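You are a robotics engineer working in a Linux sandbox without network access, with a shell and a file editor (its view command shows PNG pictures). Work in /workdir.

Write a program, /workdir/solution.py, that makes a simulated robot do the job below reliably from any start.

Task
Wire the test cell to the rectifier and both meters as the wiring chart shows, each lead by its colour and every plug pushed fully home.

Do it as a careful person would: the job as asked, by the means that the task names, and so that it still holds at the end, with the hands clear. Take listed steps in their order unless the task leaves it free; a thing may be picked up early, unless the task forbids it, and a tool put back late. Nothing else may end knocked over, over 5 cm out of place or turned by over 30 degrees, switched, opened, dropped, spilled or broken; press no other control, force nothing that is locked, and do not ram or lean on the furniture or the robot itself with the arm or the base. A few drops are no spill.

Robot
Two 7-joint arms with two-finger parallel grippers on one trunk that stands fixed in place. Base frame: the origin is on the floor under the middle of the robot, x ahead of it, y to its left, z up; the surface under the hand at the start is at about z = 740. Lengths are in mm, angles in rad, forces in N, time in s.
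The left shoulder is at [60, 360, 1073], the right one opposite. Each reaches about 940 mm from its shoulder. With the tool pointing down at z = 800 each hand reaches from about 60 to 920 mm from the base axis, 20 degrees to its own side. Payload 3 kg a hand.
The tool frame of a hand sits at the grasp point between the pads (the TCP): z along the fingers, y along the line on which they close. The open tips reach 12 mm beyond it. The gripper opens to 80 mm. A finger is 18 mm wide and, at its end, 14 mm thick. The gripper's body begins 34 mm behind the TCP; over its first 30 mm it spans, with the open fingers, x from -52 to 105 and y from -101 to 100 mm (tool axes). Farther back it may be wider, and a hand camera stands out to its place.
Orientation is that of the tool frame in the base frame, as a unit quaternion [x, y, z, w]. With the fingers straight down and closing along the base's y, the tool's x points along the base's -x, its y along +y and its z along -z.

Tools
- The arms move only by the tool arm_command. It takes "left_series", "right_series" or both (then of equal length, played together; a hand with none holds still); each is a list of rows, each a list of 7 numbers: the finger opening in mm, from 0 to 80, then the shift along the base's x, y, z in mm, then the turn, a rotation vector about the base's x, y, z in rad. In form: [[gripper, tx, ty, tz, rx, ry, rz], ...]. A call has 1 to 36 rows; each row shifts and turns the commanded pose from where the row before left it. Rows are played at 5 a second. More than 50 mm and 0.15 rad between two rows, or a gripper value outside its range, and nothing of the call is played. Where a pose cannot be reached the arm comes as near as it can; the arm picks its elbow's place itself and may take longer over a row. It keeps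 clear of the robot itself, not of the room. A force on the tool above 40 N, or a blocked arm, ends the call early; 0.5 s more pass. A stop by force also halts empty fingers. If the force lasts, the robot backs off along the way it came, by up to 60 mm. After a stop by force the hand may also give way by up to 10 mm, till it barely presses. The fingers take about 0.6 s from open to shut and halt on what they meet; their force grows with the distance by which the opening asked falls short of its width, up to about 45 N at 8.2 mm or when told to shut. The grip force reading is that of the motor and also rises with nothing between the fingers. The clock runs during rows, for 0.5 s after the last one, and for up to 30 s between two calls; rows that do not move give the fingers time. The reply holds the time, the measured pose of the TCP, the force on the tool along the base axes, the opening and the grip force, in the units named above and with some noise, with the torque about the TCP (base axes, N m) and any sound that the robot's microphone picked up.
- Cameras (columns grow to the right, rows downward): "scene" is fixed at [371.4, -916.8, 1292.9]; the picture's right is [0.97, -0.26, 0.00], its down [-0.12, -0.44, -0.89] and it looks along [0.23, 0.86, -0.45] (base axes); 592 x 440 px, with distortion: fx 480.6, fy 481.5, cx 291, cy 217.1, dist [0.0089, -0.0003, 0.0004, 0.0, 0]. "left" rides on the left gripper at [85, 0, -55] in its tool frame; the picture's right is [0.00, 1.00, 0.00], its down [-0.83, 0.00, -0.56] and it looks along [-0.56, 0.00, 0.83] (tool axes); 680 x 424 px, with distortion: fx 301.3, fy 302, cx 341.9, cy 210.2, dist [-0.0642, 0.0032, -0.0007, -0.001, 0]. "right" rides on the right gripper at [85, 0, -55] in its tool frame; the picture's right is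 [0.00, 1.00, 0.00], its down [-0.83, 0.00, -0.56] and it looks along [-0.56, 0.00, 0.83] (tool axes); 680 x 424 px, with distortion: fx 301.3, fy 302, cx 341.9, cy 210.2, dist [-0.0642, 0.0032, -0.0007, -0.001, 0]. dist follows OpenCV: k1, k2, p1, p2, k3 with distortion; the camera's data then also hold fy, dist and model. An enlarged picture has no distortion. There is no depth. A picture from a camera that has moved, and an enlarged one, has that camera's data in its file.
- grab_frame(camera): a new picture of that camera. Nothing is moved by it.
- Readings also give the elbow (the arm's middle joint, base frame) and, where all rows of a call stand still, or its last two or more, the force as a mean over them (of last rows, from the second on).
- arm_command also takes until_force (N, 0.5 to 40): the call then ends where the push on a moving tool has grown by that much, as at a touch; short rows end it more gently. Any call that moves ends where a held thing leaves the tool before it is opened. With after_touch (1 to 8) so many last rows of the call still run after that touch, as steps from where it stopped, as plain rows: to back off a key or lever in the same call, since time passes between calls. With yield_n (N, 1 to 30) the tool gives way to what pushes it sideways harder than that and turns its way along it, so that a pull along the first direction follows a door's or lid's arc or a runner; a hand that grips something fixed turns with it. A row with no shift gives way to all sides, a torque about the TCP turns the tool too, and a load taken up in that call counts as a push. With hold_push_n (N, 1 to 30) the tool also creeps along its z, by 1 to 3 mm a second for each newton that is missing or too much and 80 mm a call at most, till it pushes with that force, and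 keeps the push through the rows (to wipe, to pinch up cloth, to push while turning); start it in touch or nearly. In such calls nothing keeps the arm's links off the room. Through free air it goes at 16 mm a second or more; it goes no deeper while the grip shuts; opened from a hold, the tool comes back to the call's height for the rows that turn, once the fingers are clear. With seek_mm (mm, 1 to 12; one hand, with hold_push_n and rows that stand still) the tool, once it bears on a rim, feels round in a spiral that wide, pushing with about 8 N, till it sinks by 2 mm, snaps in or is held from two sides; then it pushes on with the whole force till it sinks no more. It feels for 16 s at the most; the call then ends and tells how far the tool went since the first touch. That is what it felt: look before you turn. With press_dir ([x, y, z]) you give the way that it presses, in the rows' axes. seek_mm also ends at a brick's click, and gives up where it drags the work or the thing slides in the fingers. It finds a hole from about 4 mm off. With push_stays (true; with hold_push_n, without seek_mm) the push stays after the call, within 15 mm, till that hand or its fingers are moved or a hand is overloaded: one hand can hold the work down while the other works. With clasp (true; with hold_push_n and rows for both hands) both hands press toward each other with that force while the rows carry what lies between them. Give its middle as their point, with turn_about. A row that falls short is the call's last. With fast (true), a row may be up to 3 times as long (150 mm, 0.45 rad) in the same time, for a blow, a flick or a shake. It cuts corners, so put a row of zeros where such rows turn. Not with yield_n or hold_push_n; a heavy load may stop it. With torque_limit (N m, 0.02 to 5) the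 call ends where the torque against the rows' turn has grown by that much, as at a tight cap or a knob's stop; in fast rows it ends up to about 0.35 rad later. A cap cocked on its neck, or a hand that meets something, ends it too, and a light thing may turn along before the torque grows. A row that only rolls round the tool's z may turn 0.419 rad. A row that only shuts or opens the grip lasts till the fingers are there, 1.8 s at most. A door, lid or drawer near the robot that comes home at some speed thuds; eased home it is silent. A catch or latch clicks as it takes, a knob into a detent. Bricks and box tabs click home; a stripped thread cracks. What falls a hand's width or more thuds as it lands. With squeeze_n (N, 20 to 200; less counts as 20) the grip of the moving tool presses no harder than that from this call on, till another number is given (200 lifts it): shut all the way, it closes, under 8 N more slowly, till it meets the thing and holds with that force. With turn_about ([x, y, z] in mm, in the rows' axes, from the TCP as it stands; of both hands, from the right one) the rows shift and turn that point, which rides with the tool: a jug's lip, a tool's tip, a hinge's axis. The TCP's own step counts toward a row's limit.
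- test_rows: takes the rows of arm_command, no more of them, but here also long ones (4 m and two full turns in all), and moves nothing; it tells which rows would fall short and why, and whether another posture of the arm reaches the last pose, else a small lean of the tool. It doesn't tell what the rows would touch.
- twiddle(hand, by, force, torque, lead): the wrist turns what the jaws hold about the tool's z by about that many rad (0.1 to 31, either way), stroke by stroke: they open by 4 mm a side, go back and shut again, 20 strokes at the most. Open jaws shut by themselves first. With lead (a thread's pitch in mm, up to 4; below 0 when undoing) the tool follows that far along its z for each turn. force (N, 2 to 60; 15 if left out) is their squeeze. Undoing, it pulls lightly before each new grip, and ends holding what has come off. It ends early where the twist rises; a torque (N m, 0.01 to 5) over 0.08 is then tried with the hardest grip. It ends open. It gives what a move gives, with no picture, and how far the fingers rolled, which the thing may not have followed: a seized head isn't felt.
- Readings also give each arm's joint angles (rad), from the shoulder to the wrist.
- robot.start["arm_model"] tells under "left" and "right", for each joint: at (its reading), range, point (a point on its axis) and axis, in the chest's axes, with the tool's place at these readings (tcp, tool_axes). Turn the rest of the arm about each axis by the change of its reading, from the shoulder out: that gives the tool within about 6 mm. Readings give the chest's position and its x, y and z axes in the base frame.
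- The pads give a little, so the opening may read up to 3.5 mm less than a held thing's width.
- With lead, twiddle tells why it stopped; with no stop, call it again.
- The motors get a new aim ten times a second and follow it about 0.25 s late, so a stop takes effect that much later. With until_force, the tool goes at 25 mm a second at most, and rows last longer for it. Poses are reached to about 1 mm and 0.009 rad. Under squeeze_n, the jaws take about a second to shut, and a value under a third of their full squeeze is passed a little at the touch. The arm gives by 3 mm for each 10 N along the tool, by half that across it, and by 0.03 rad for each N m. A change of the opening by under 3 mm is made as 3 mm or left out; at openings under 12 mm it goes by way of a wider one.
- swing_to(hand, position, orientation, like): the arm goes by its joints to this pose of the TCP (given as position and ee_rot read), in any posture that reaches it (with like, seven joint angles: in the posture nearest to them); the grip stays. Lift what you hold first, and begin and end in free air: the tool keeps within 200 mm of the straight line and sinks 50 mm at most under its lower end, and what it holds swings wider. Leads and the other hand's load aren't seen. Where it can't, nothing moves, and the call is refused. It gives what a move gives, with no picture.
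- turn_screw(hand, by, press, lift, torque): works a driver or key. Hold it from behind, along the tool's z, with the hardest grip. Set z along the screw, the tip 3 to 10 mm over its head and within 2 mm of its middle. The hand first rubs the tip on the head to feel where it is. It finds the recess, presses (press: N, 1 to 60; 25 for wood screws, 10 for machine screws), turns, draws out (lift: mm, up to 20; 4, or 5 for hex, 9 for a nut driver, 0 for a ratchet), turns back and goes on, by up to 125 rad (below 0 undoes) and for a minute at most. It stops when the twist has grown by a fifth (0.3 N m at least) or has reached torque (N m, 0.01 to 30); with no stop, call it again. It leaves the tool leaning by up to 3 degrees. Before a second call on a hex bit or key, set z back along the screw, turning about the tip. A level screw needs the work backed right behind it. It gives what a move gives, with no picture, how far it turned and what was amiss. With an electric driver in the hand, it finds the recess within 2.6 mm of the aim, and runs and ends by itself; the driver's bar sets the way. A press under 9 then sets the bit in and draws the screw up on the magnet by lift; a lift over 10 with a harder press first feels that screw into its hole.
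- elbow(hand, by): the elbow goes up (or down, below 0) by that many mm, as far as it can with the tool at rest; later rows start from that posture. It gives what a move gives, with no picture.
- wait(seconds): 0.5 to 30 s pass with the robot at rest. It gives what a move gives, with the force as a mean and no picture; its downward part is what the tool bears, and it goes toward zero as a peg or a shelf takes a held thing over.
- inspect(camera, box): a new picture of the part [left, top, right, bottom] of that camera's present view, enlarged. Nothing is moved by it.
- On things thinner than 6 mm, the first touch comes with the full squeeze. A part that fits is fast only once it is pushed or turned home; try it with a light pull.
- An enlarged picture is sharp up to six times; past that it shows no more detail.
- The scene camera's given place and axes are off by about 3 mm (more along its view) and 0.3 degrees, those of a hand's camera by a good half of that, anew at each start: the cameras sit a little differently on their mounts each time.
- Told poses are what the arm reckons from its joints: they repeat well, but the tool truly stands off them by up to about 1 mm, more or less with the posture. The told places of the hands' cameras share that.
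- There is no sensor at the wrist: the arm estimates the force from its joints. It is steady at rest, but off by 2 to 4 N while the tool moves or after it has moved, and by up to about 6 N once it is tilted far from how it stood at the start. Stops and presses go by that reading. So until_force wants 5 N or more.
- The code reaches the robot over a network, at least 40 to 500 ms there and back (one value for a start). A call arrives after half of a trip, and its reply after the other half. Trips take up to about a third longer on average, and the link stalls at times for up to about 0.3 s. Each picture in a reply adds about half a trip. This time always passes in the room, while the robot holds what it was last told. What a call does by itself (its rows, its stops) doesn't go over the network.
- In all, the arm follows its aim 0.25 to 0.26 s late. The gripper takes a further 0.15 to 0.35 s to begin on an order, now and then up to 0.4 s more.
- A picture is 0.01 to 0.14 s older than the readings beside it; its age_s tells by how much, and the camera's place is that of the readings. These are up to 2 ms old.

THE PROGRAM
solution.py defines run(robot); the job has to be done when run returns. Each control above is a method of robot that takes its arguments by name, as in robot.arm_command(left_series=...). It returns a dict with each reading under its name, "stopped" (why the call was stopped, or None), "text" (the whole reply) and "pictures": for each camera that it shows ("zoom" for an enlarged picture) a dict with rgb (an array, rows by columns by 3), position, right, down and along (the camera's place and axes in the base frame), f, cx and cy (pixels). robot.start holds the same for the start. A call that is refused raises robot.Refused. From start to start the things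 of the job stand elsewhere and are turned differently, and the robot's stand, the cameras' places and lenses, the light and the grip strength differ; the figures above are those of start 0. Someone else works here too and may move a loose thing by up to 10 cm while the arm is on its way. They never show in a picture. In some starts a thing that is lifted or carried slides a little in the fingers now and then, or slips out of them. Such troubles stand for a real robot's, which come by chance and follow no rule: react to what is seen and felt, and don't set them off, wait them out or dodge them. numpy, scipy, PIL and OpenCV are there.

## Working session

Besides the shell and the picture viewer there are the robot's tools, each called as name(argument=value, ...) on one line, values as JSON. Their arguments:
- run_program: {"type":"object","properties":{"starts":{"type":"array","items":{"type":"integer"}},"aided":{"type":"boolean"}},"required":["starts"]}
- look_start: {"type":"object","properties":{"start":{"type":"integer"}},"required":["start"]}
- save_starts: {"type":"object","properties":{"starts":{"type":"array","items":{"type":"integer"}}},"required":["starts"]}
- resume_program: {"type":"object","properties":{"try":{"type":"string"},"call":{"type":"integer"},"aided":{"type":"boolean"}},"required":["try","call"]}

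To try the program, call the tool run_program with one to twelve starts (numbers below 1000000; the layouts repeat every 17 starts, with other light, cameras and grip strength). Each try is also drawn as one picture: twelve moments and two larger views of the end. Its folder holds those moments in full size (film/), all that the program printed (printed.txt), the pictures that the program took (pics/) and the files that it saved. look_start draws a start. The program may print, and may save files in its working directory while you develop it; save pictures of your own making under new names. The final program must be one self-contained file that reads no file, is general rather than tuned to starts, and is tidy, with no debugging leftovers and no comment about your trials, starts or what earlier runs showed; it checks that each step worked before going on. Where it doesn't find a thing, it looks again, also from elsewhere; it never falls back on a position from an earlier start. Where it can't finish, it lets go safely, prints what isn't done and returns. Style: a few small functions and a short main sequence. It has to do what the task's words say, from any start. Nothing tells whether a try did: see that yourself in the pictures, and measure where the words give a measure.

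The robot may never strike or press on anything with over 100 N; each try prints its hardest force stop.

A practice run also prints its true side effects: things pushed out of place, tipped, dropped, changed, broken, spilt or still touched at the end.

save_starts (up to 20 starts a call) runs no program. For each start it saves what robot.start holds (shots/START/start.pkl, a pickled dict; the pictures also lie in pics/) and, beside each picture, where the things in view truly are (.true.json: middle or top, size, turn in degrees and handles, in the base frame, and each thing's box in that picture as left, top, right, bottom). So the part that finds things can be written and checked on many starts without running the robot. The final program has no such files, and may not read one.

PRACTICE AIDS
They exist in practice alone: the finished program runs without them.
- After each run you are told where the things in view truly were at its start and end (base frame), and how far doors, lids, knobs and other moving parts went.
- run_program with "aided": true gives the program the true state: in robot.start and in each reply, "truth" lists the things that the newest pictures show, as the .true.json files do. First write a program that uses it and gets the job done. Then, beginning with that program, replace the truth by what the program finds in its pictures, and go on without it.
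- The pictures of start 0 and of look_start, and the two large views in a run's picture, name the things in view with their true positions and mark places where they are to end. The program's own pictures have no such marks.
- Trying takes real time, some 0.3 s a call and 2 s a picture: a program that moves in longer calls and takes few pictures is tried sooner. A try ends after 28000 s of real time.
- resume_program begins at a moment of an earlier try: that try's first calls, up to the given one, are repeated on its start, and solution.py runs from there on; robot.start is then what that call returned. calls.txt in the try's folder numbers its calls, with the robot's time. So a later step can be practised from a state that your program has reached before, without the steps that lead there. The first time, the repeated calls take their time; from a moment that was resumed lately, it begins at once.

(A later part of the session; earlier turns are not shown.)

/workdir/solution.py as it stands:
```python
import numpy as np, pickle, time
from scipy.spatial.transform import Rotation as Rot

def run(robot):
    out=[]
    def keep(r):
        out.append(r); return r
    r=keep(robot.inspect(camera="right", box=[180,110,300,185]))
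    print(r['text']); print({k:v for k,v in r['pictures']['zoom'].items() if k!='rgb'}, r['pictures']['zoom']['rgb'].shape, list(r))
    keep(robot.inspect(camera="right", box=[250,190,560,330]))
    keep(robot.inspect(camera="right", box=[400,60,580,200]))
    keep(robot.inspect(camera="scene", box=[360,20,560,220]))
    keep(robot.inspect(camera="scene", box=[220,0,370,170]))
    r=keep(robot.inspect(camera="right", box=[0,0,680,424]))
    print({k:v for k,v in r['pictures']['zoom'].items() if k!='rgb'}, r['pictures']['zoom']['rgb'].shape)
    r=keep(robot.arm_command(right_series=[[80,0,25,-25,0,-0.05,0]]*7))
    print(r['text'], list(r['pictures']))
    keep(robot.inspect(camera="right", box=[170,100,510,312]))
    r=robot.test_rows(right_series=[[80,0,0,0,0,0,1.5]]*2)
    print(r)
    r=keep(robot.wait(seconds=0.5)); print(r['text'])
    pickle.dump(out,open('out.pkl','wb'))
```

View /workdir/runs/002_start0/film.png

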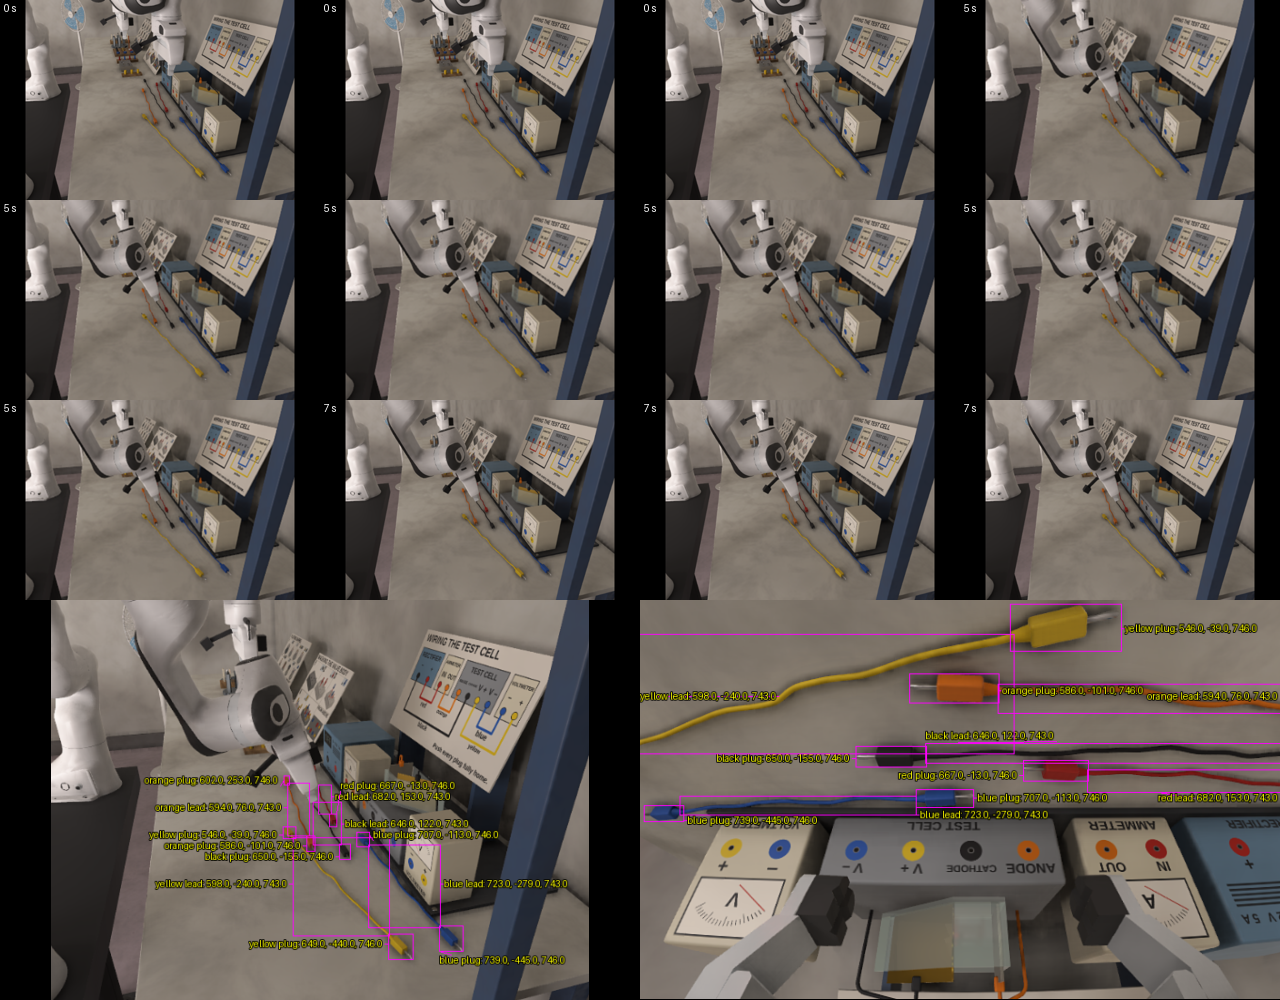

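```bash
cd /workdir; python3 -c "
import cv2, numpy as np
ims=[cv2.resize(cv2.imread(f'runs/002_start0/pics/00{i}_zoom.png'),(680,424)) if i not in (4,5) else cv2.copyMakeBorder(cv2.resize(cv2.imread(f'runs/002_start0/pics/00{i}_zoom.png'),(570,424)),0,0,0,110,0) for i in (1,2,3,4,5,8)]
cv2.imwrite('view/a.png',np.vstack([np.hstack(ims[:3]),np.hstack(ims[3:])]))
"
```

```text
(no output)
```

View /workdir/view/a.png

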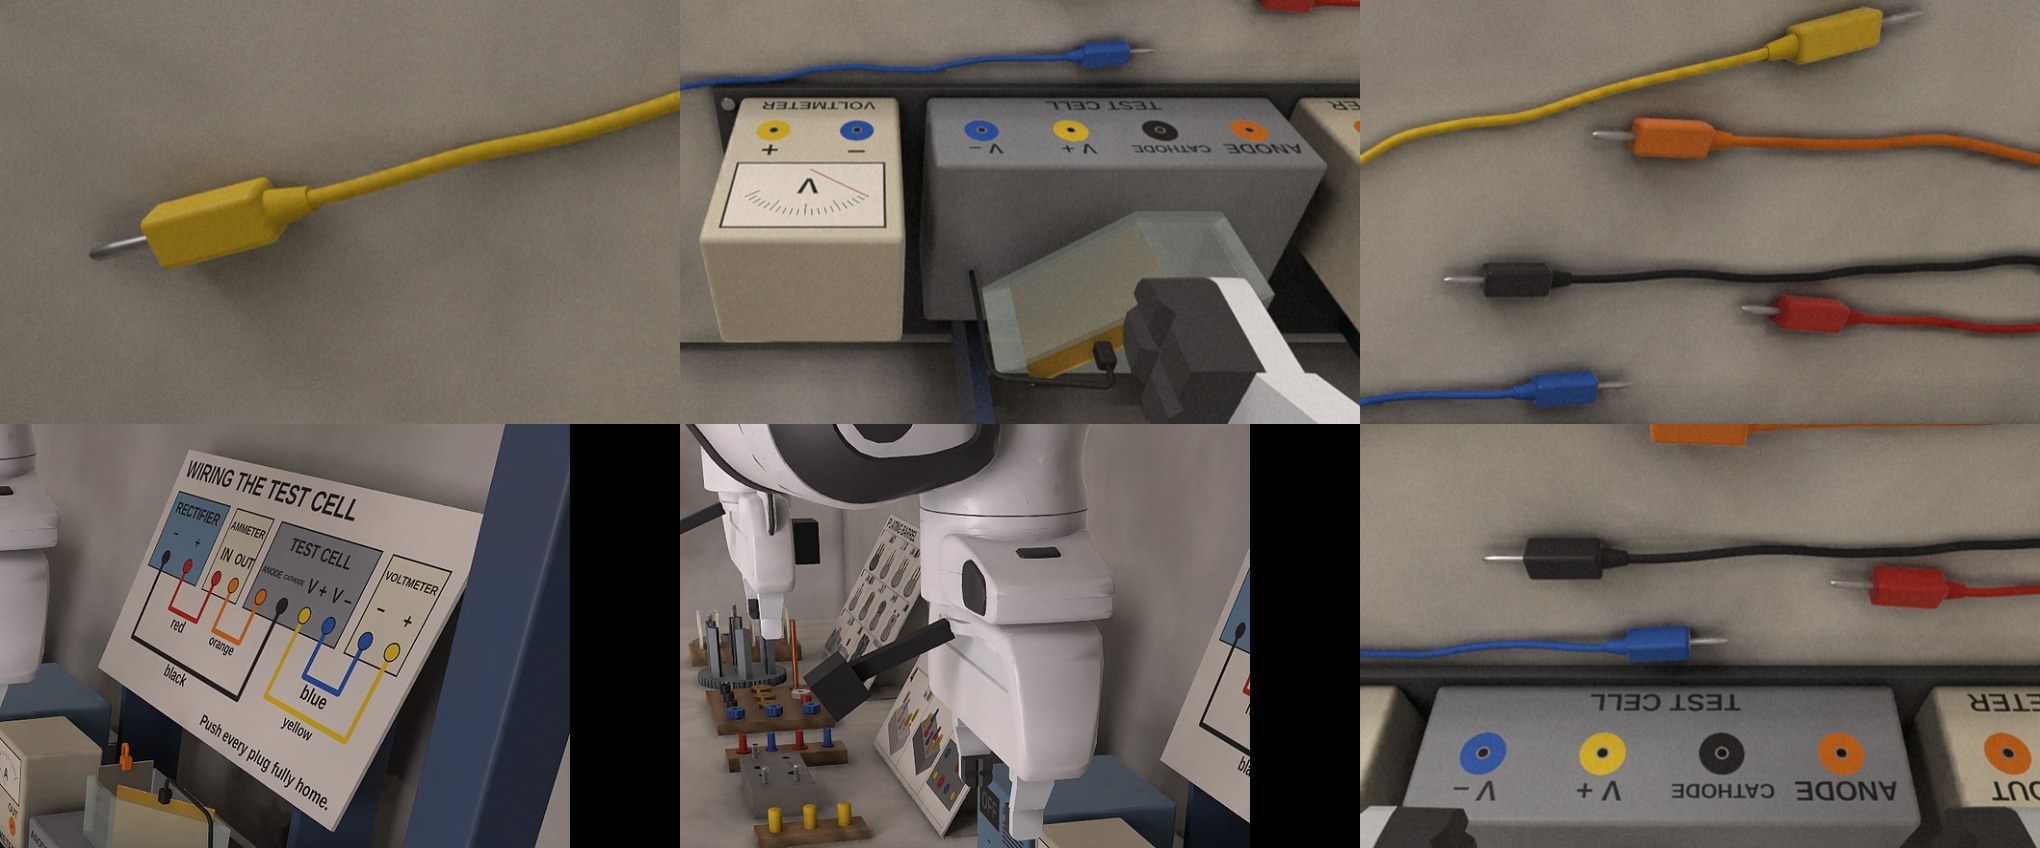

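```bash
cd /workdir; mkdir -p dev; cat > dev/cam.py <<'EOF'
import numpy as np, cv2, json
def load(path):
    p=json.load(open(path+'.json'))
    for k in ('position','right','down','along'): p[k]=np.array(p[k],float)
    p['rgb']=cv2.imread(path+'.png')[:,:,::-1].copy()
    return p
def Kof(p): return np.array([[p['f'],0,p['cx']],[0,p.get('fy',p['f']),p['cy']],[0,0,1.]])
def rays(p,uv):
    uv=np.array(uv,float).reshape(-1,1,2)
    n=cv2.undistortPoints(uv,Kof(p),np.array(p.get('dist',[0]*5),float)).reshape(-1,2)
    d=n[:,:1]*p['right']+n[:,1:]*p['down']+p['along']
    return d/np.linalg.norm(d,axis=1,keepdims=True)
def tri(obs):
    A=np.zeros((3,3));b=np.zeros(3)
    for p,uv in obs:
        d=rays(p,uv)[0];M=np.eye(3)-np.outer(d,d);A+=M;b+=M@p['position']
    x=np.linalg.solve(A,b)
    return x,[float(np.linalg.norm(np.cross(x-p['position'],rays(p,uv)[0]))) for p,uv in obs]
def onplane(p,uv,axis,val):
    d=rays(p,uv); t=(val-p['position'][axis])/d[:,axis]
    return p['position']+d*t[:,None]
def proj(p,X):
    X=np.array(X,float).reshape(-1,3)-p['position']
    c=np.stack([X@p['right'],X@p['down'],X@p['along']],1)
    return cv2.projectPoints(c,np.zeros(3),np.zeros(3),Kof(p),np.array(p.get('dist',[0]*5),float))[0].reshape(-1,2)
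EOF
python3 -c "
import sys; sys.path.insert(0,'dev')
from cam import *
np.set_printoptions(precision=1,suppress=True)
a=load('runs/002_start0/pics/002_zoom');b=load('runs/002_start0/pics/008_zoom');L=load('shots/0/pics/000_left');R=load('shots/0/pics/000_right');S=load('shots/0/pics/000_scene')
print(a['rgb'].shape,b['rgb'].shape)
for ua,ub in [((301,130),(122,328)),((391,130),(242,328)),((480,130),(361,328)),((569,130),(481,328))]:
    print(tri([(a,ua),(b,ub)]))
X=tri([(a,(301,130)),(b,(122,328))])[0][0]
print('volt',onplane(a,[(93,130),(177,130),(22,236),(224,236),(60,98),(216,98),(245,168),(646,168)],0,X))
print('left',onplane(L,[(374,258),(321,258),(258,258),(222,258),(283,313),(414,313),(290,241),(409,241)],0,X))
print(onplane(a,[(40,84),(600,84)],2,748))
z=load('runs/002_start0/pics/003_zoom')
print(onplane(z,[(232,135),(273,136),(353,138),(374,140)],2,746.5))
"; cat runs/002_start0/pics/008_zoom.json
```

```text
(423, 680, 3) (423, 680, 3)
(array([ 739. , -204. ,  788.4]), [0.682751410770097, 0.6827514107699841])
(array([ 739.2, -145.5,  788.5]), [0.7401530254590518, 0.7401530254590221])
(array([739.6, -87.4, 788.4]), [0.7243171451120739, 0.7243171451120232])
(array([740.4, -28.7, 788. ]), [0.49984201410064283, 0.4998420141006189])
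volt [[ 739.  -339.1  788.5]
 [ 739.  -284.4  788.8]
 [ 739.  -364.3  882. ]
 [ 739.  -257.3  882.5]
 [ 739.  -367.3  751. ]
 [ 739.  -258.   751.6]
 [ 739.  -242.6  827.1]
 [ 739.    -2.1  828.4]]
left [[739.  283.7 793.3]
 [739.  202.5 792.7]
 [739.  105.4 792.5]
 [739.   49.2 792.7]
 [739.  159.7 893.3]
 [739.  325.6 894.5]
 [739.  149.4 752.2]
 [739.  344.9 753.8]]
[[ 729.2 -380.5  748. ]
 [ 730.7    9.7  748. ]]
[[ 583.7 -129.6  746.5]
 [ 584.2 -112.2  746.5]
 [ 585.1  -78.1  746.5]
 [ 586.   -68.9  746.5]]
{"position": [476.9, -96.1, 912.8], "right": [0.0025, 1.0, 0.0011], "down": [0.5866, -0.0024, 0.8098], "along": [0.8098, -0.0015, -0.5866], "f": 585.0, "cx": 343.1, "cy": 219.8, "age_s": 0.035}
```

```bash
cd /workdir; cat > dev/base.py <<'EOF'
import numpy as np, pickle, time, cv2
from scipy.spatial.transform import Rotation as Rot
np.set_printoptions(precision=2,suppress=True,linewidth=200)
def frame(yaw,tilt):
    return Rot.from_euler('z',yaw)*Rot.from_euler('y',np.pi-tilt)
class Arm:
    def __init__(s,robot,side,state):
        s.robot=robot; s.side=side; s.st=state; s.grip=80.
    def get(s,k): return np.array(s.st[s.side+'_'+k],float)
    @property
    def pos(s): return s.get('position')
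    @property
    def rot(s): return Rot.from_quat(s.get('ee_rot'))
    def call(s,rows,**kw):
        for i in range(0,len(rows),36):
            t=time.time()
            r=s.robot.arm_command(**{s.side+'_series':[[float(x) for x in row] for row in rows[i:i+36]]},**kw)
            s.st.update(r)
            extra=[l for l in r['text'].split('\n') if not l.startswith(('left_','right_','chest','time','right joints','left joints'))]
            print(f"t={r['time']} {s.side} p={s.pos} F={s.get('force')} M={s.get('moment')} open={s.get('opening')} gf={s.get('gripper_force')} q={s.get('joint angles')} stop={r['stopped']} {extra}")
            if r['stopped']: break
        return r
    def move(s,pos=None,rot=None,grip=None,step=30,turn=0.12,**kw):
        if grip is not None: s.grip=grip
        d=np.zeros(3) if pos is None else np.array(pos,float)-s.pos
        w=np.zeros(3) if rot is None else (rot*s.rot.inv()).as_rotvec()
        n=int(max(1,np.ceil(np.linalg.norm(d)/step),np.ceil(np.linalg.norm(w)/turn)))
        return s.call([[s.grip,*(d/n),*(w/n)]]*n,**kw)
    def shift(s,d,**kw): return s.move(s.pos+np.array(d,float),**kw)
    def jaws(s,g,**kw):
        s.grip=g; return s.call([[g,0,0,0,0,0,0]]*2,**kw)
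def project(p,X):
    X=np.array(X,float).reshape(-1,3)-p['position']
    c=np.stack([X@p['right'],X@p['down'],X@p['along']],1)
    K=np.array([[p['f'],0,p['cx']],[0,p.get('fy',p['f']),p['cy']],[0,0,1.]])
    return cv2.projectPoints(c,np.zeros(3),np.zeros(3),K,np.array(p.get('dist',[0]*5),float))[0].reshape(-1,2)
def scene_zoom(robot,X,half=60):
    u,v=project(robot.start['pictures']['scene'] if 'scene' in robot.start['pictures'] else robot.grab_frame(camera='scene')['pictures']['scene'],X)[0]
    return robot.inspect(camera='scene',box=[int(max(0,u-half*1.35)),int(max(0,v-half)),int(min(592,u+half*1.35)),int(min(440,v+half))])
EOF
cat dev/base.py - > solution.py <<'EOF'
def run(robot):
    st=dict(robot.start); R=Arm(robot,'right',st); L=Arm(robot,'left',st)
    L.move([400,450,1100])
    for tilt in (25,12,0):
        R.move([650,-312,860],frame(0,np.radians(tilt)),grip=13)
        R.move([680,-312,796])
        print('tilt',tilt)
        R.shift([60,0,0],step=2,until_force=6)
        scene_zoom(robot,R.pos+[0,0,40],70)
        R.shift([-50,0,0])
    th=np.radians(25)
    d=np.array([-0.26,0.966,0]); yaw=np.arctan2(d[1],d[0])
    Rg=frame(yaw,th); g=np.array([546,-39,746.5])-11*d
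    tcp=g-Rg.apply([0,0,9.5])
    R.move(R.pos+[-40,0,80],grip=34)
    R.move(tcp+[0,0,80],Rg)
    robot.grab_frame(camera='right')
    R.move(tcp+[0,0,8])
    R.shift([0,0,-14],step=1.5,until_force=5)
    scene_zoom(robot,R.pos+[0,0,20],60)
    R.shift([0,0,3]); R.move(tcp+[0,0,0.5])
    robot.grab_frame(camera='right')
    R.jaws(0)
    robot.inspect(camera='right',box=[250,290,430,402])
    R.shift([0,0,60])
    s=np.array([739.2,-145.5,788.5]); Ri=frame(0,th)
    off=R.pos-[0,0,60]-g; off=Rot.from_euler('z',-yaw).apply(off); print(off)
    R.move(s+off+[-22-18-40,0,10],Ri)
    robot.grab_frame(camera='right')
    R.move(s+off+[-22-18-10,0,0],Ri)
    robot.inspect(camera='right',box=[250,290,430,402])
    scene_zoom(robot,R.pos+[0,0,20],50)
    for i in range(3):
        R.shift([12,0,0],step=1.0,until_force=10)
        R.jaws(0)
    r=robot.inspect(camera='right',box=[250,290,430,402])
    print([t for t in r['truth'] if 'yellow' in t['name']])
EOF
```

```text
(no output)
```

run_program(starts=[0], aided=true)

```text
start 0: the program ran to its end; ended at 63 s after 40 calls; force stops 0; side effects: tc yellow lead a is still touched; picture: runs/003_start0/film.png
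truly, at the start (base frame, mm): black lead middle [646.0, 122.0, 743.0]; black plug middle [644.0, 399.0, 746.0], turned 93.0 degrees; black plug middle [650.0, -155.0, 746.0], turned 91.0 degrees; yellow lead middle [598.0, -240.0, 743.0]; yellow plug middle [546.0, -39.0, 746.0], turned 105.0 degrees; yellow plug middle [649.0, -440.0, 746.0], turned 172.0 degrees; orange lead middle [594.0, 76.0, 743.0]; orange plug middle [602.0, 253.0, 746.0], turned 18.0 degrees; orange plug middle [586.0, -101.0, 746.0], turned 156.0 degrees; blue lead middle [723.0, -279.0, 743.0]; blue plug middle [707.0, -113.0, 746.0], turned 115.0 degrees; blue plug middle [739.0, -445.0, 746.0], turned 67.0 degrees; red lead middle [682.0, 153.0, 743.0]; red plug middle [705.0, 319.0, 746.0], turned 79.0 degrees; red plug middle [667.0, -13.0, 746.0], turned 118.0 degrees; masking cap middle [536.0, 530.0, 768.0], turned -90.0 degrees
truly, at the end (base frame, mm): black lead middle [646.0, 122.0, 743.0]; black plug middle [644.0, 399.0, 746.0], turned 93.0 degrees; black plug middle [650.0, -155.0, 746.0], turned 91.0 degrees; yellow lead middle [620.0, -266.0, 755.0]; yellow plug middle [725.0, -144.0, 788.0], turned 5.0 degrees; yellow plug middle [657.0, -452.0, 746.0], turned -164.0 degrees; orange lead middle [594.0, 76.0, 743.0]; orange plug middle [602.0, 253.0, 746.0], turned 18.0 degrees; orange plug middle [586.0, -101.0, 746.0], turned 156.0 degrees; blue lead middle [723.0, -279.0, 743.0]; blue plug middle [707.0, -113.0, 746.0], turned 115.0 degrees; blue plug middle [739.0, -445.0, 746.0], turned 67.0 degrees; red lead middle [682.0, 153.0, 743.0]; red plug middle [705.0, 319.0, 746.0], turned 79.0 degrees; red plug middle [667.0, -13.0, 746.0], turned 118.0 degrees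; masking cap middle [536.0, 530.0, 768.0], turned -90.0 degrees
right p=[550.2 -53.9 756.1] F=[-0.1  0.6  0.4] M=[-0.08 -0.06  0.17] open=34.3 gf=0.0 q=[-0.21  0.81  0.66  2.12 -0.08  0.32 -1.48] stop=None []
t=41.2 right p=[550.2 -53.8 756.2] F=[0.  0.4 0.1] M=[-0.05 -0.24  0.2 ] open=12.1 gf=45.0 q=[-0.2   0.81  0.65  2.12 -0.08  0.32 -1.48] stop=None []
t=42.9 right p=[549.5 -53.9 816.3] F=[-0.5 -0.9 -0.9] M=[ 0.21 -0.31  0.11] open=12.1 gf=45.0 q=[-0.28  0.67  0.75  2.17 -0.04  0.41 -1.46] stop=None []
[-4.29  0.49  9.8 ]
t=47.1 right p=[ 655.6 -144.6  808.2] F=[-0.1  0.   0.4] M=[-0.04  0.05 -0.03] open=11.9 gf=45.3 q=[ 0.86  0.69 -0.41  2.1   0.61  0.02 -0.02] stop=None []
t=48.8 right p=[ 684.4 -145.2  797.4] F=[-0.1 -0.5  0.8] M=[ 0.04  0.1  -0.05] open=11.9 gf=44.8 q=[ 0.79  0.75 -0.38  2.    0.59  0.06 -0.03] stop=None []
t=52.9 right p=[ 696.5 -145.3  798.2] F=[0.4 0.4 0.8] M=[-0.15  0.1  -0.08] open=11.9 gf=44.6 q=[ 0.78  0.77 -0.39  1.95  0.59  0.09 -0.03] stop=None []
t=54.1 right p=[ 696.4 -145.2  798.2] F=[0.4 0.3 0.9] M=[-0.11  0.1  -0.07] open=11.9 gf=45.0 q=[ 0.78  0.77 -0.39  1.96  0.59  0.09 -0.03] stop=None []
t=57.3 right p=[ 707.5 -144.2  797.6] F=[-5.1  1.5 -0.8] M=[-0.19  0.29 -0.02] open=11.9 gf=45.0 q=[ 0.78  0.79 -0.4   1.91  0.58  0.12 -0.02] stop=None []
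t=58.5 right p=[ 707.5 -144.2  797.6] F=[-5.   1.4 -1. ] M=[-0.15  0.28 -0.01] open=11.9 gf=44.8 q=[ 0.78  0.79 -0.4   1.91  0.58  0.12 -0.02] stop=None []
t=60.7 right p=[ 709.8 -144.3  797.7] F=[-2.2 -0.1 -0.1] M=[-0.27  0.03 -0.01] open=11.9 gf=44.6 q=[ 0.77  0.8  -0.4   1.9   0.57  0.13 -0.01] stop=stopped in row 7 (right hand): the force on the tool changed by as much as was asked; the commanded pose now lies on the row's line, as far along as the tool got ["stopped in row 7 (right hand): the force on the tool changed by as much as was asked; the commanded pose now lies on the row's line, as far along as the tool got"]
t=62.0 right p=[ 709.7 -144.4  797.4] F=[ 0.4  2.4 -0.2] M=[-0.33  0.07  0.01] open=11.9 gf=44.8 q=[ 0.77  0.8  -0.39  1.9   0.57  0.11 -0.02] stop=None []
[{'name': 'yellow lead', 'centre': [620.0, -266.0, 755.0], 'corners': [[698.0, -144.0, 788.0], [641.0, -160.0, 774.0], [644.0, -428.0, 747.0], [644.0, -428.0, 747.0]], 'top_z': 788.0}, {'name': 'yellow plug', 'centre': [725.0, -144.0, 788.0], 'size': [13.0, 13.0, 58.0], 'yaw': 5.0, 'tilt': 90, 'foot_top_z': [781.0, 795.0]}, {'name': 'yellow plug', 'centre': [657.0, -452.0, 746.0], 'size': [13.0, 13.0, 58.0], 'yaw': -164.0, 'tilt': 90, 'foot_top_z': [740.0, 753.0]}]
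```

```bash
cd /workdir; cut -c1-230 runs/003_start0/printed.txt | head -24; ls -la --time-style=full-iso runs/003_start0 runs/003_start0/pics | cut -c30- | grep -v json; cat > dev/mont.py <<'EOF'
import sys,cv2,numpy as np,glob,os
def mont(files,out,cols=3,w=660,h=412):
    ims=[]
    for f in files:
        im=cv2.imread(f) if isinstance(f,str) else f
        s=min(w/im.shape[1],h/im.shape[0]); im=cv2.resize(im,None,fx=s,fy=s,interpolation=cv2.INTER_AREA)
        c=np.zeros((h,w,3),np.uint8); c[:im.shape[0],:im.shape[1]]=im[:h,:w]
        if isinstance(f,str): cv2.putText(c,os.path.basename(f)[:-4],(4,16),0,0.55,(0,255,0),1)
        ims.append(c)
    while len(ims)%cols: ims.append(np.zeros((h,w,3),np.uint8))
    cv2.imwrite(out,np.vstack([np.hstack(ims[i:i+cols]) for i in range(0,len(ims),cols)]))
if __name__=='__main__':
    cols=int(sys.argv[1]); w=int(sys.argv[2])
    mont(sys.argv[3:],'/workdir/view/a.png',cols,w,int(w*424/680))
EOF
python3 dev/mont.py 3 620 $(ls runs/003_start0/pics/*.png | grep -v 000_)
```

```text
t=2.5 left p=[ 398.8  451.  1099.7] F=[1.3 0.6 1.8] M=[-0.18  0.29 -0.15] open=80.1 gf=0.1 q=[-0.07 -0.65 -0.17  2.6  -0.11  1.19 -0.17] stop=None []
t=4.9 right p=[ 650.1 -311.3  860.2] F=[-1.1 -0.4  0.3] M=[ 0.05 -0.03 -0.05] open=13.4 gf=0.0 q=[ 0.13  0.4  -0.08  2.33 -0.23 -0.02  0.29] stop=None []
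t=6.3 right p=[ 679.8 -312.   796. ] F=[0.1 1.  0.3] M=[-0.26 -0.08 -0.08] open=13.4 gf=0.1 q=[ 0.13  0.62 -0.08  2.18 -0.22 -0.09  0.29] stop=None []
tilt 25
t=10.9 right p=[ 712.8 -312.3  795.5] F=[-0.5 -0.3 -0.1] M=[-0.08  0.01  0.09] open=13.4 gf=0.1 q=[ 0.09  0.68 -0.05  2.06 -0.21 -0.03  0.28] stop=stopped in row 19 (right hand): the force on the tool changed by as much as was ask
t=12.6 right p=[ 663.3 -312.8  795.3] F=[0.7 0.4 0.1] M=[-0.19  0.13 -0.12] open=13.4 gf=0.1 q=[ 0.15  0.6  -0.1   2.24 -0.21 -0.13  0.29] stop=None []
t=14.2 right p=[ 649.6 -312.7  859.9] F=[ 0.2 -1.5 -0.4] M=[0.06 0.01 0.15] open=13.4 gf=0.0 q=[-0.01  0.39  0.08  2.22 -0.14  0.33  0.2 ] stop=None []
t=15.6 right p=[ 679.9 -311.5  796.6] F=[ 0.2 -0.1  0.6] M=[ 0.   -0.02 -0.08] open=13.4 gf=0.1 q=[ 0.01  0.6   0.05  2.07 -0.16  0.26  0.21] stop=None []
tilt 12
t=18.7 right p=[ 699.5 -310.8  797. ] F=[-0.1 -0.1 -0.4] M=[-0.26 -0.09 -0.09] open=13.4 gf=0.3 q=[ 0.01  0.64  0.06  2.   -0.16  0.3   0.2 ] stop=stopped in row 12 (right hand): the force on the tool changed by as much as was ask
t=20.4 right p=[ 649.4 -312.   796.4] F=[ 1.6 -0.4 -0.5] M=[0.07 0.15 0.11] open=13.4 gf=0.1 q=[ 0.03  0.55  0.04  2.19 -0.17  0.2   0.22] stop=None []
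t=21.9 right p=[ 650.  -311.3  860.3] F=[-0.2  0.1  0.1] M=[-0.11  0.07  0.07] open=13.4 gf=0.0 q=[-0.04  0.44  0.12  2.06 -0.09  0.64  0.14] stop=None []
t=23.3 right p=[ 680.2 -311.6  796.1] F=[-1.2 -0.4  0.9] M=[-0.06 -0.12  0.22] open=13.4 gf=0.1 q=[-0.02  0.64  0.1   1.92 -0.11  0.58  0.15] stop=None []
tilt 0
t=25.4 right p=[ 689.  -311.2  795.9] F=[-0.6 -0.7  0.6] M=[-0.16 -0.12  0.19] open=13.4 gf=0.0 q=[-0.02  0.66  0.1   1.89 -0.11  0.6   0.15] stop=stopped in row 6 (right hand): the force on the tool changed by as much as was aske
t=27.0 right p=[ 639.  -311.5  795.8] F=[ 0.8 -0.7 -0.3] M=[0.09 0.14 0.04] open=13.4 gf=0.1 q=[-0.02  0.55  0.1   2.09 -0.11  0.5   0.16] stop=None []
t=28.4 right p=[ 599.2 -311.7  876.1] F=[ 0.5 -0.5  0.1] M=[0.01 0.01 0.08] open=34.3 gf=0.0 q=[-0.04  0.29  0.13  2.26 -0.07  0.6   0.14] stop=None []
t=32.4 right p=[549.6 -53.8 834.7] F=[ 0.   0.2 -1.1] M=[ 0.   -0.29  0.13] open=34.3 gf=0.1 q=[-0.31  0.64  0.79  2.18 -0.01  0.44 -1.48] stop=None []
t=34.2 right p=[549.1 -53.7 761.9] F=[-0.2  0.6  0.7] M=[-0.11 -0.25  0.31] open=34.3 gf=0.0 q=[-0.22  0.8   0.67  2.13 -0.07  0.33 -1.48] stop=None []
t=36.7 right p=[550.  -53.8 755.2] F=[-0.2  1.4  1.5] M=[-0.22 -0.14  0.27] open=34.3 gf=0.2 q=[-0.21  0.81  0.66  2.12 -0.08  0.32 -1.48] stop=stopped in row 8 (right hand): the force on the tool changed by as much as was asked; 
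t=38.1 right p=[549.9 -53.9 757.7] F=[ 0.3  1.2 -0.3] M=[-0.22 -0.02  0.13] open=34.3 gf=0.0 q=[-0.21  0.81  0.66  2.12 -0.08  0.32 -1.48] stop=None []
t=39.1 right p=[550.2 -53.9 756.1] F=[-0.1  0.6  0.4] M=[-0.08 -0.06  0.17] open=34.3 gf=0.0 q=[-0.21  0.81  0.66  2.12 -0.08  0.32 -1.48] stop=None []
t=41.2 right p=[550.2 -53.8 756.2] F=[0.  0.4 0.1] M=[-0.05 -0.24  0.2 ] open=12.1 gf=45.0 q=[-0.2   0.81  0.65  2.12 -0.08  0.32 -1.48] stop=None []
t=42.9 right p=[549.5 -53.9 816.3] F=[-0.5 -0.9 -0.9] M=[ 0.21 -0.31  0.11] open=12.1 gf=45.0 q=[-0.28  0.67  0.75  2.17 -0.04  0.41 -1.46] stop=None []


096 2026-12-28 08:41:29.027927037 +0000 .
096 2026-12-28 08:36:40.835939980 +0000 ..
833 1970-01-01 00:00:00.000000000 +0000 calls.txt
096 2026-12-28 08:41:29.015927038 +0000 film
273 1970-01-01 00:00:00.000000000 +0000 film.png
096 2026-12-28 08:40:28.534351770 +0000 pics
567 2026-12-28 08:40:28.547929753 +0000 printed.txt
812 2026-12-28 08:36:40.842997670 +0000 solution.py



96 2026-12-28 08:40:28.534351770 +0000 .
96 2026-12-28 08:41:29.027927037 +0000 ..
33 1970-01-01 00:00:00.000000000 +0000 000_left.png
97 1970-01-01 00:00:00.000000000 +0000 000_right.png
35 1970-01-01 00:00:00.000000000 +0000 000_scene.png
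07 1970-01-01 00:00:00.000000000 +0000 006_zoom.png
61 1970-01-01 00:00:00.000000000 +0000 013_zoom.png
62 1970-01-01 00:00:00.000000000 +0000 019_zoom.png
87 1970-01-01 00:00:00.000000000 +0000 024_right.png
12 1970-01-01 00:00:00.000000000 +0000 027_zoom.png
69 1970-01-01 00:00:00.000000000 +0000 031_right.png
80 1970-01-01 00:00:00.000000000 +0000 033_zoom.png
29 1970-01-01 00:00:00.000000000 +0000 037_right.png
58 1970-01-01 00:00:00.000000000 +0000 039_zoom.png
04 1970-01-01 00:00:00.000000000 +0000 040_zoom.png
98 1970-01-01 00:00:00.000000000 +0000 049_zoom.png
```

View /workdir/view/a.png

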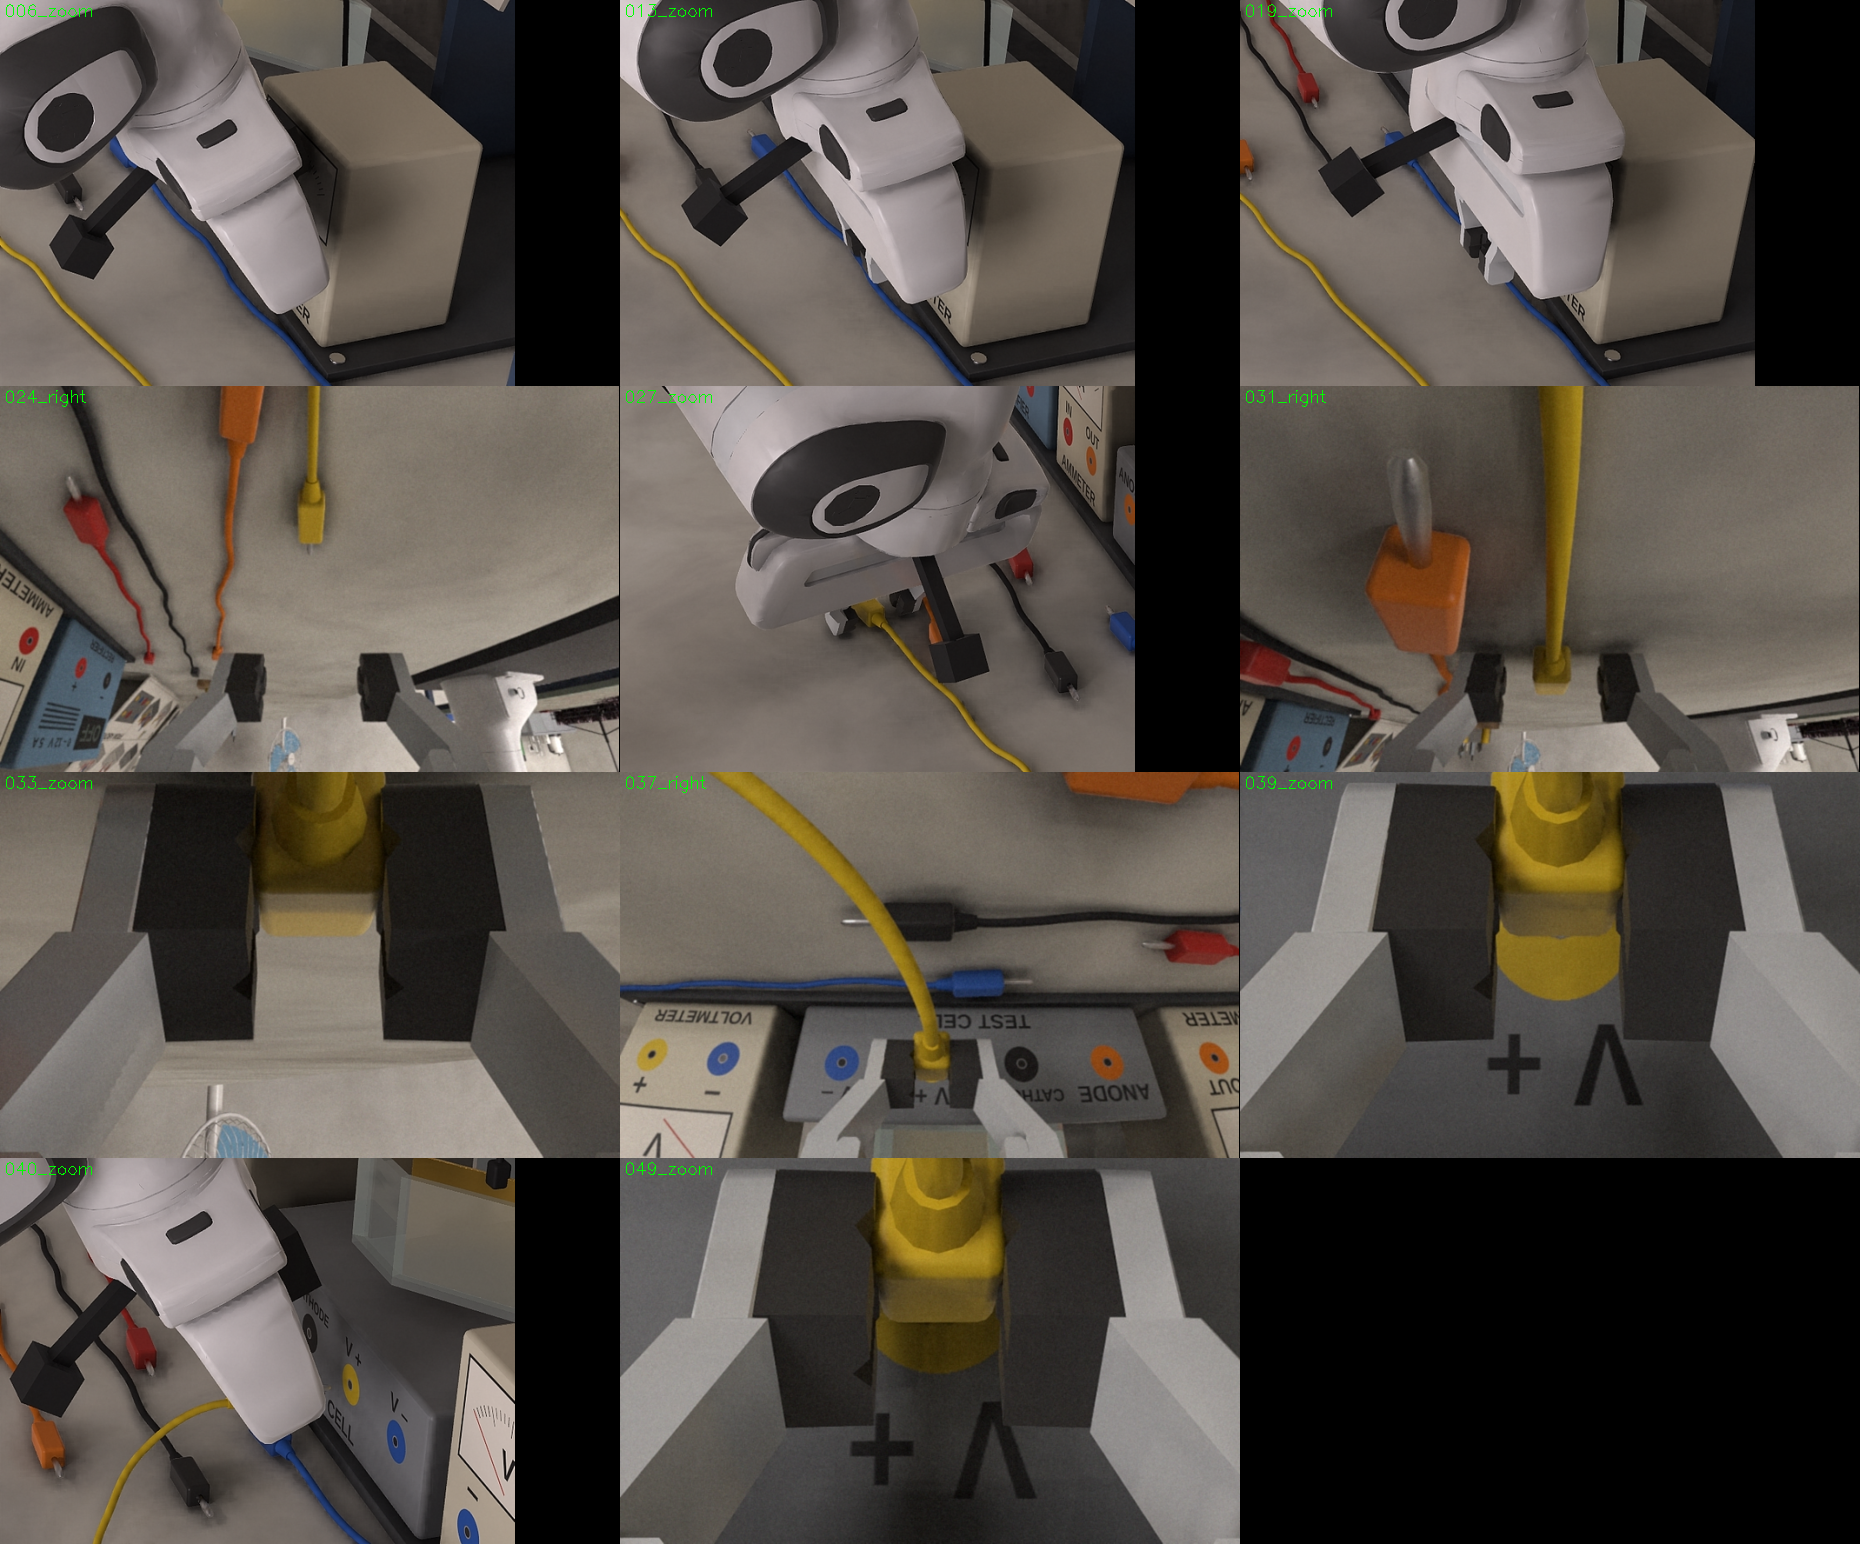

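```bash
cd /workdir; cat >> dev/base.py <<'EOF'
def both(L,R,pl,rl,pr,rr,grip=80):
    ds=[];n=1
    for a,p,r in ((L,pl,rl),(R,pr,rr)):
        d=np.array(p,float)-a.pos; w=(r*a.rot.inv()).as_rotvec(); ds.append((d,w)); a.grip=grip
        n=int(max(n,np.ceil(np.linalg.norm(d)/48),np.ceil(np.linalg.norm(w)/0.14)))
    rows=[[[float(x) for x in (grip,*(d/n),*(w/n))]]*n for d,w in ds]
    r=L.robot.arm_command(left_series=rows[0],right_series=rows[1]); L.st.update(r); print(r['time'],r['stopped'],L.pos,R.pos,L.get('joint angles'),R.get('joint angles')); return r
EOF
cat dev/base.py - > solution.py <<'EOF'
def run(robot):
    st=dict(robot.start); R=Arm(robot,'right',st); L=Arm(robot,'left',st)
    F=frame(0,np.radians(-8))
    both(L,R,[490,210,1080],F,[490,-210,1080],F)
    for c in ('left','right'): robot.inspect(camera=c,box=[100,0,580,299])
    F=frame(0,np.radians(27))
    both(L,R,[540,190,870],F,[540,-150,870],F)
    for c in ('left','right'): robot.inspect(camera=c,box=[100,60,580,359])
EOF
```

```text
(no output)
```

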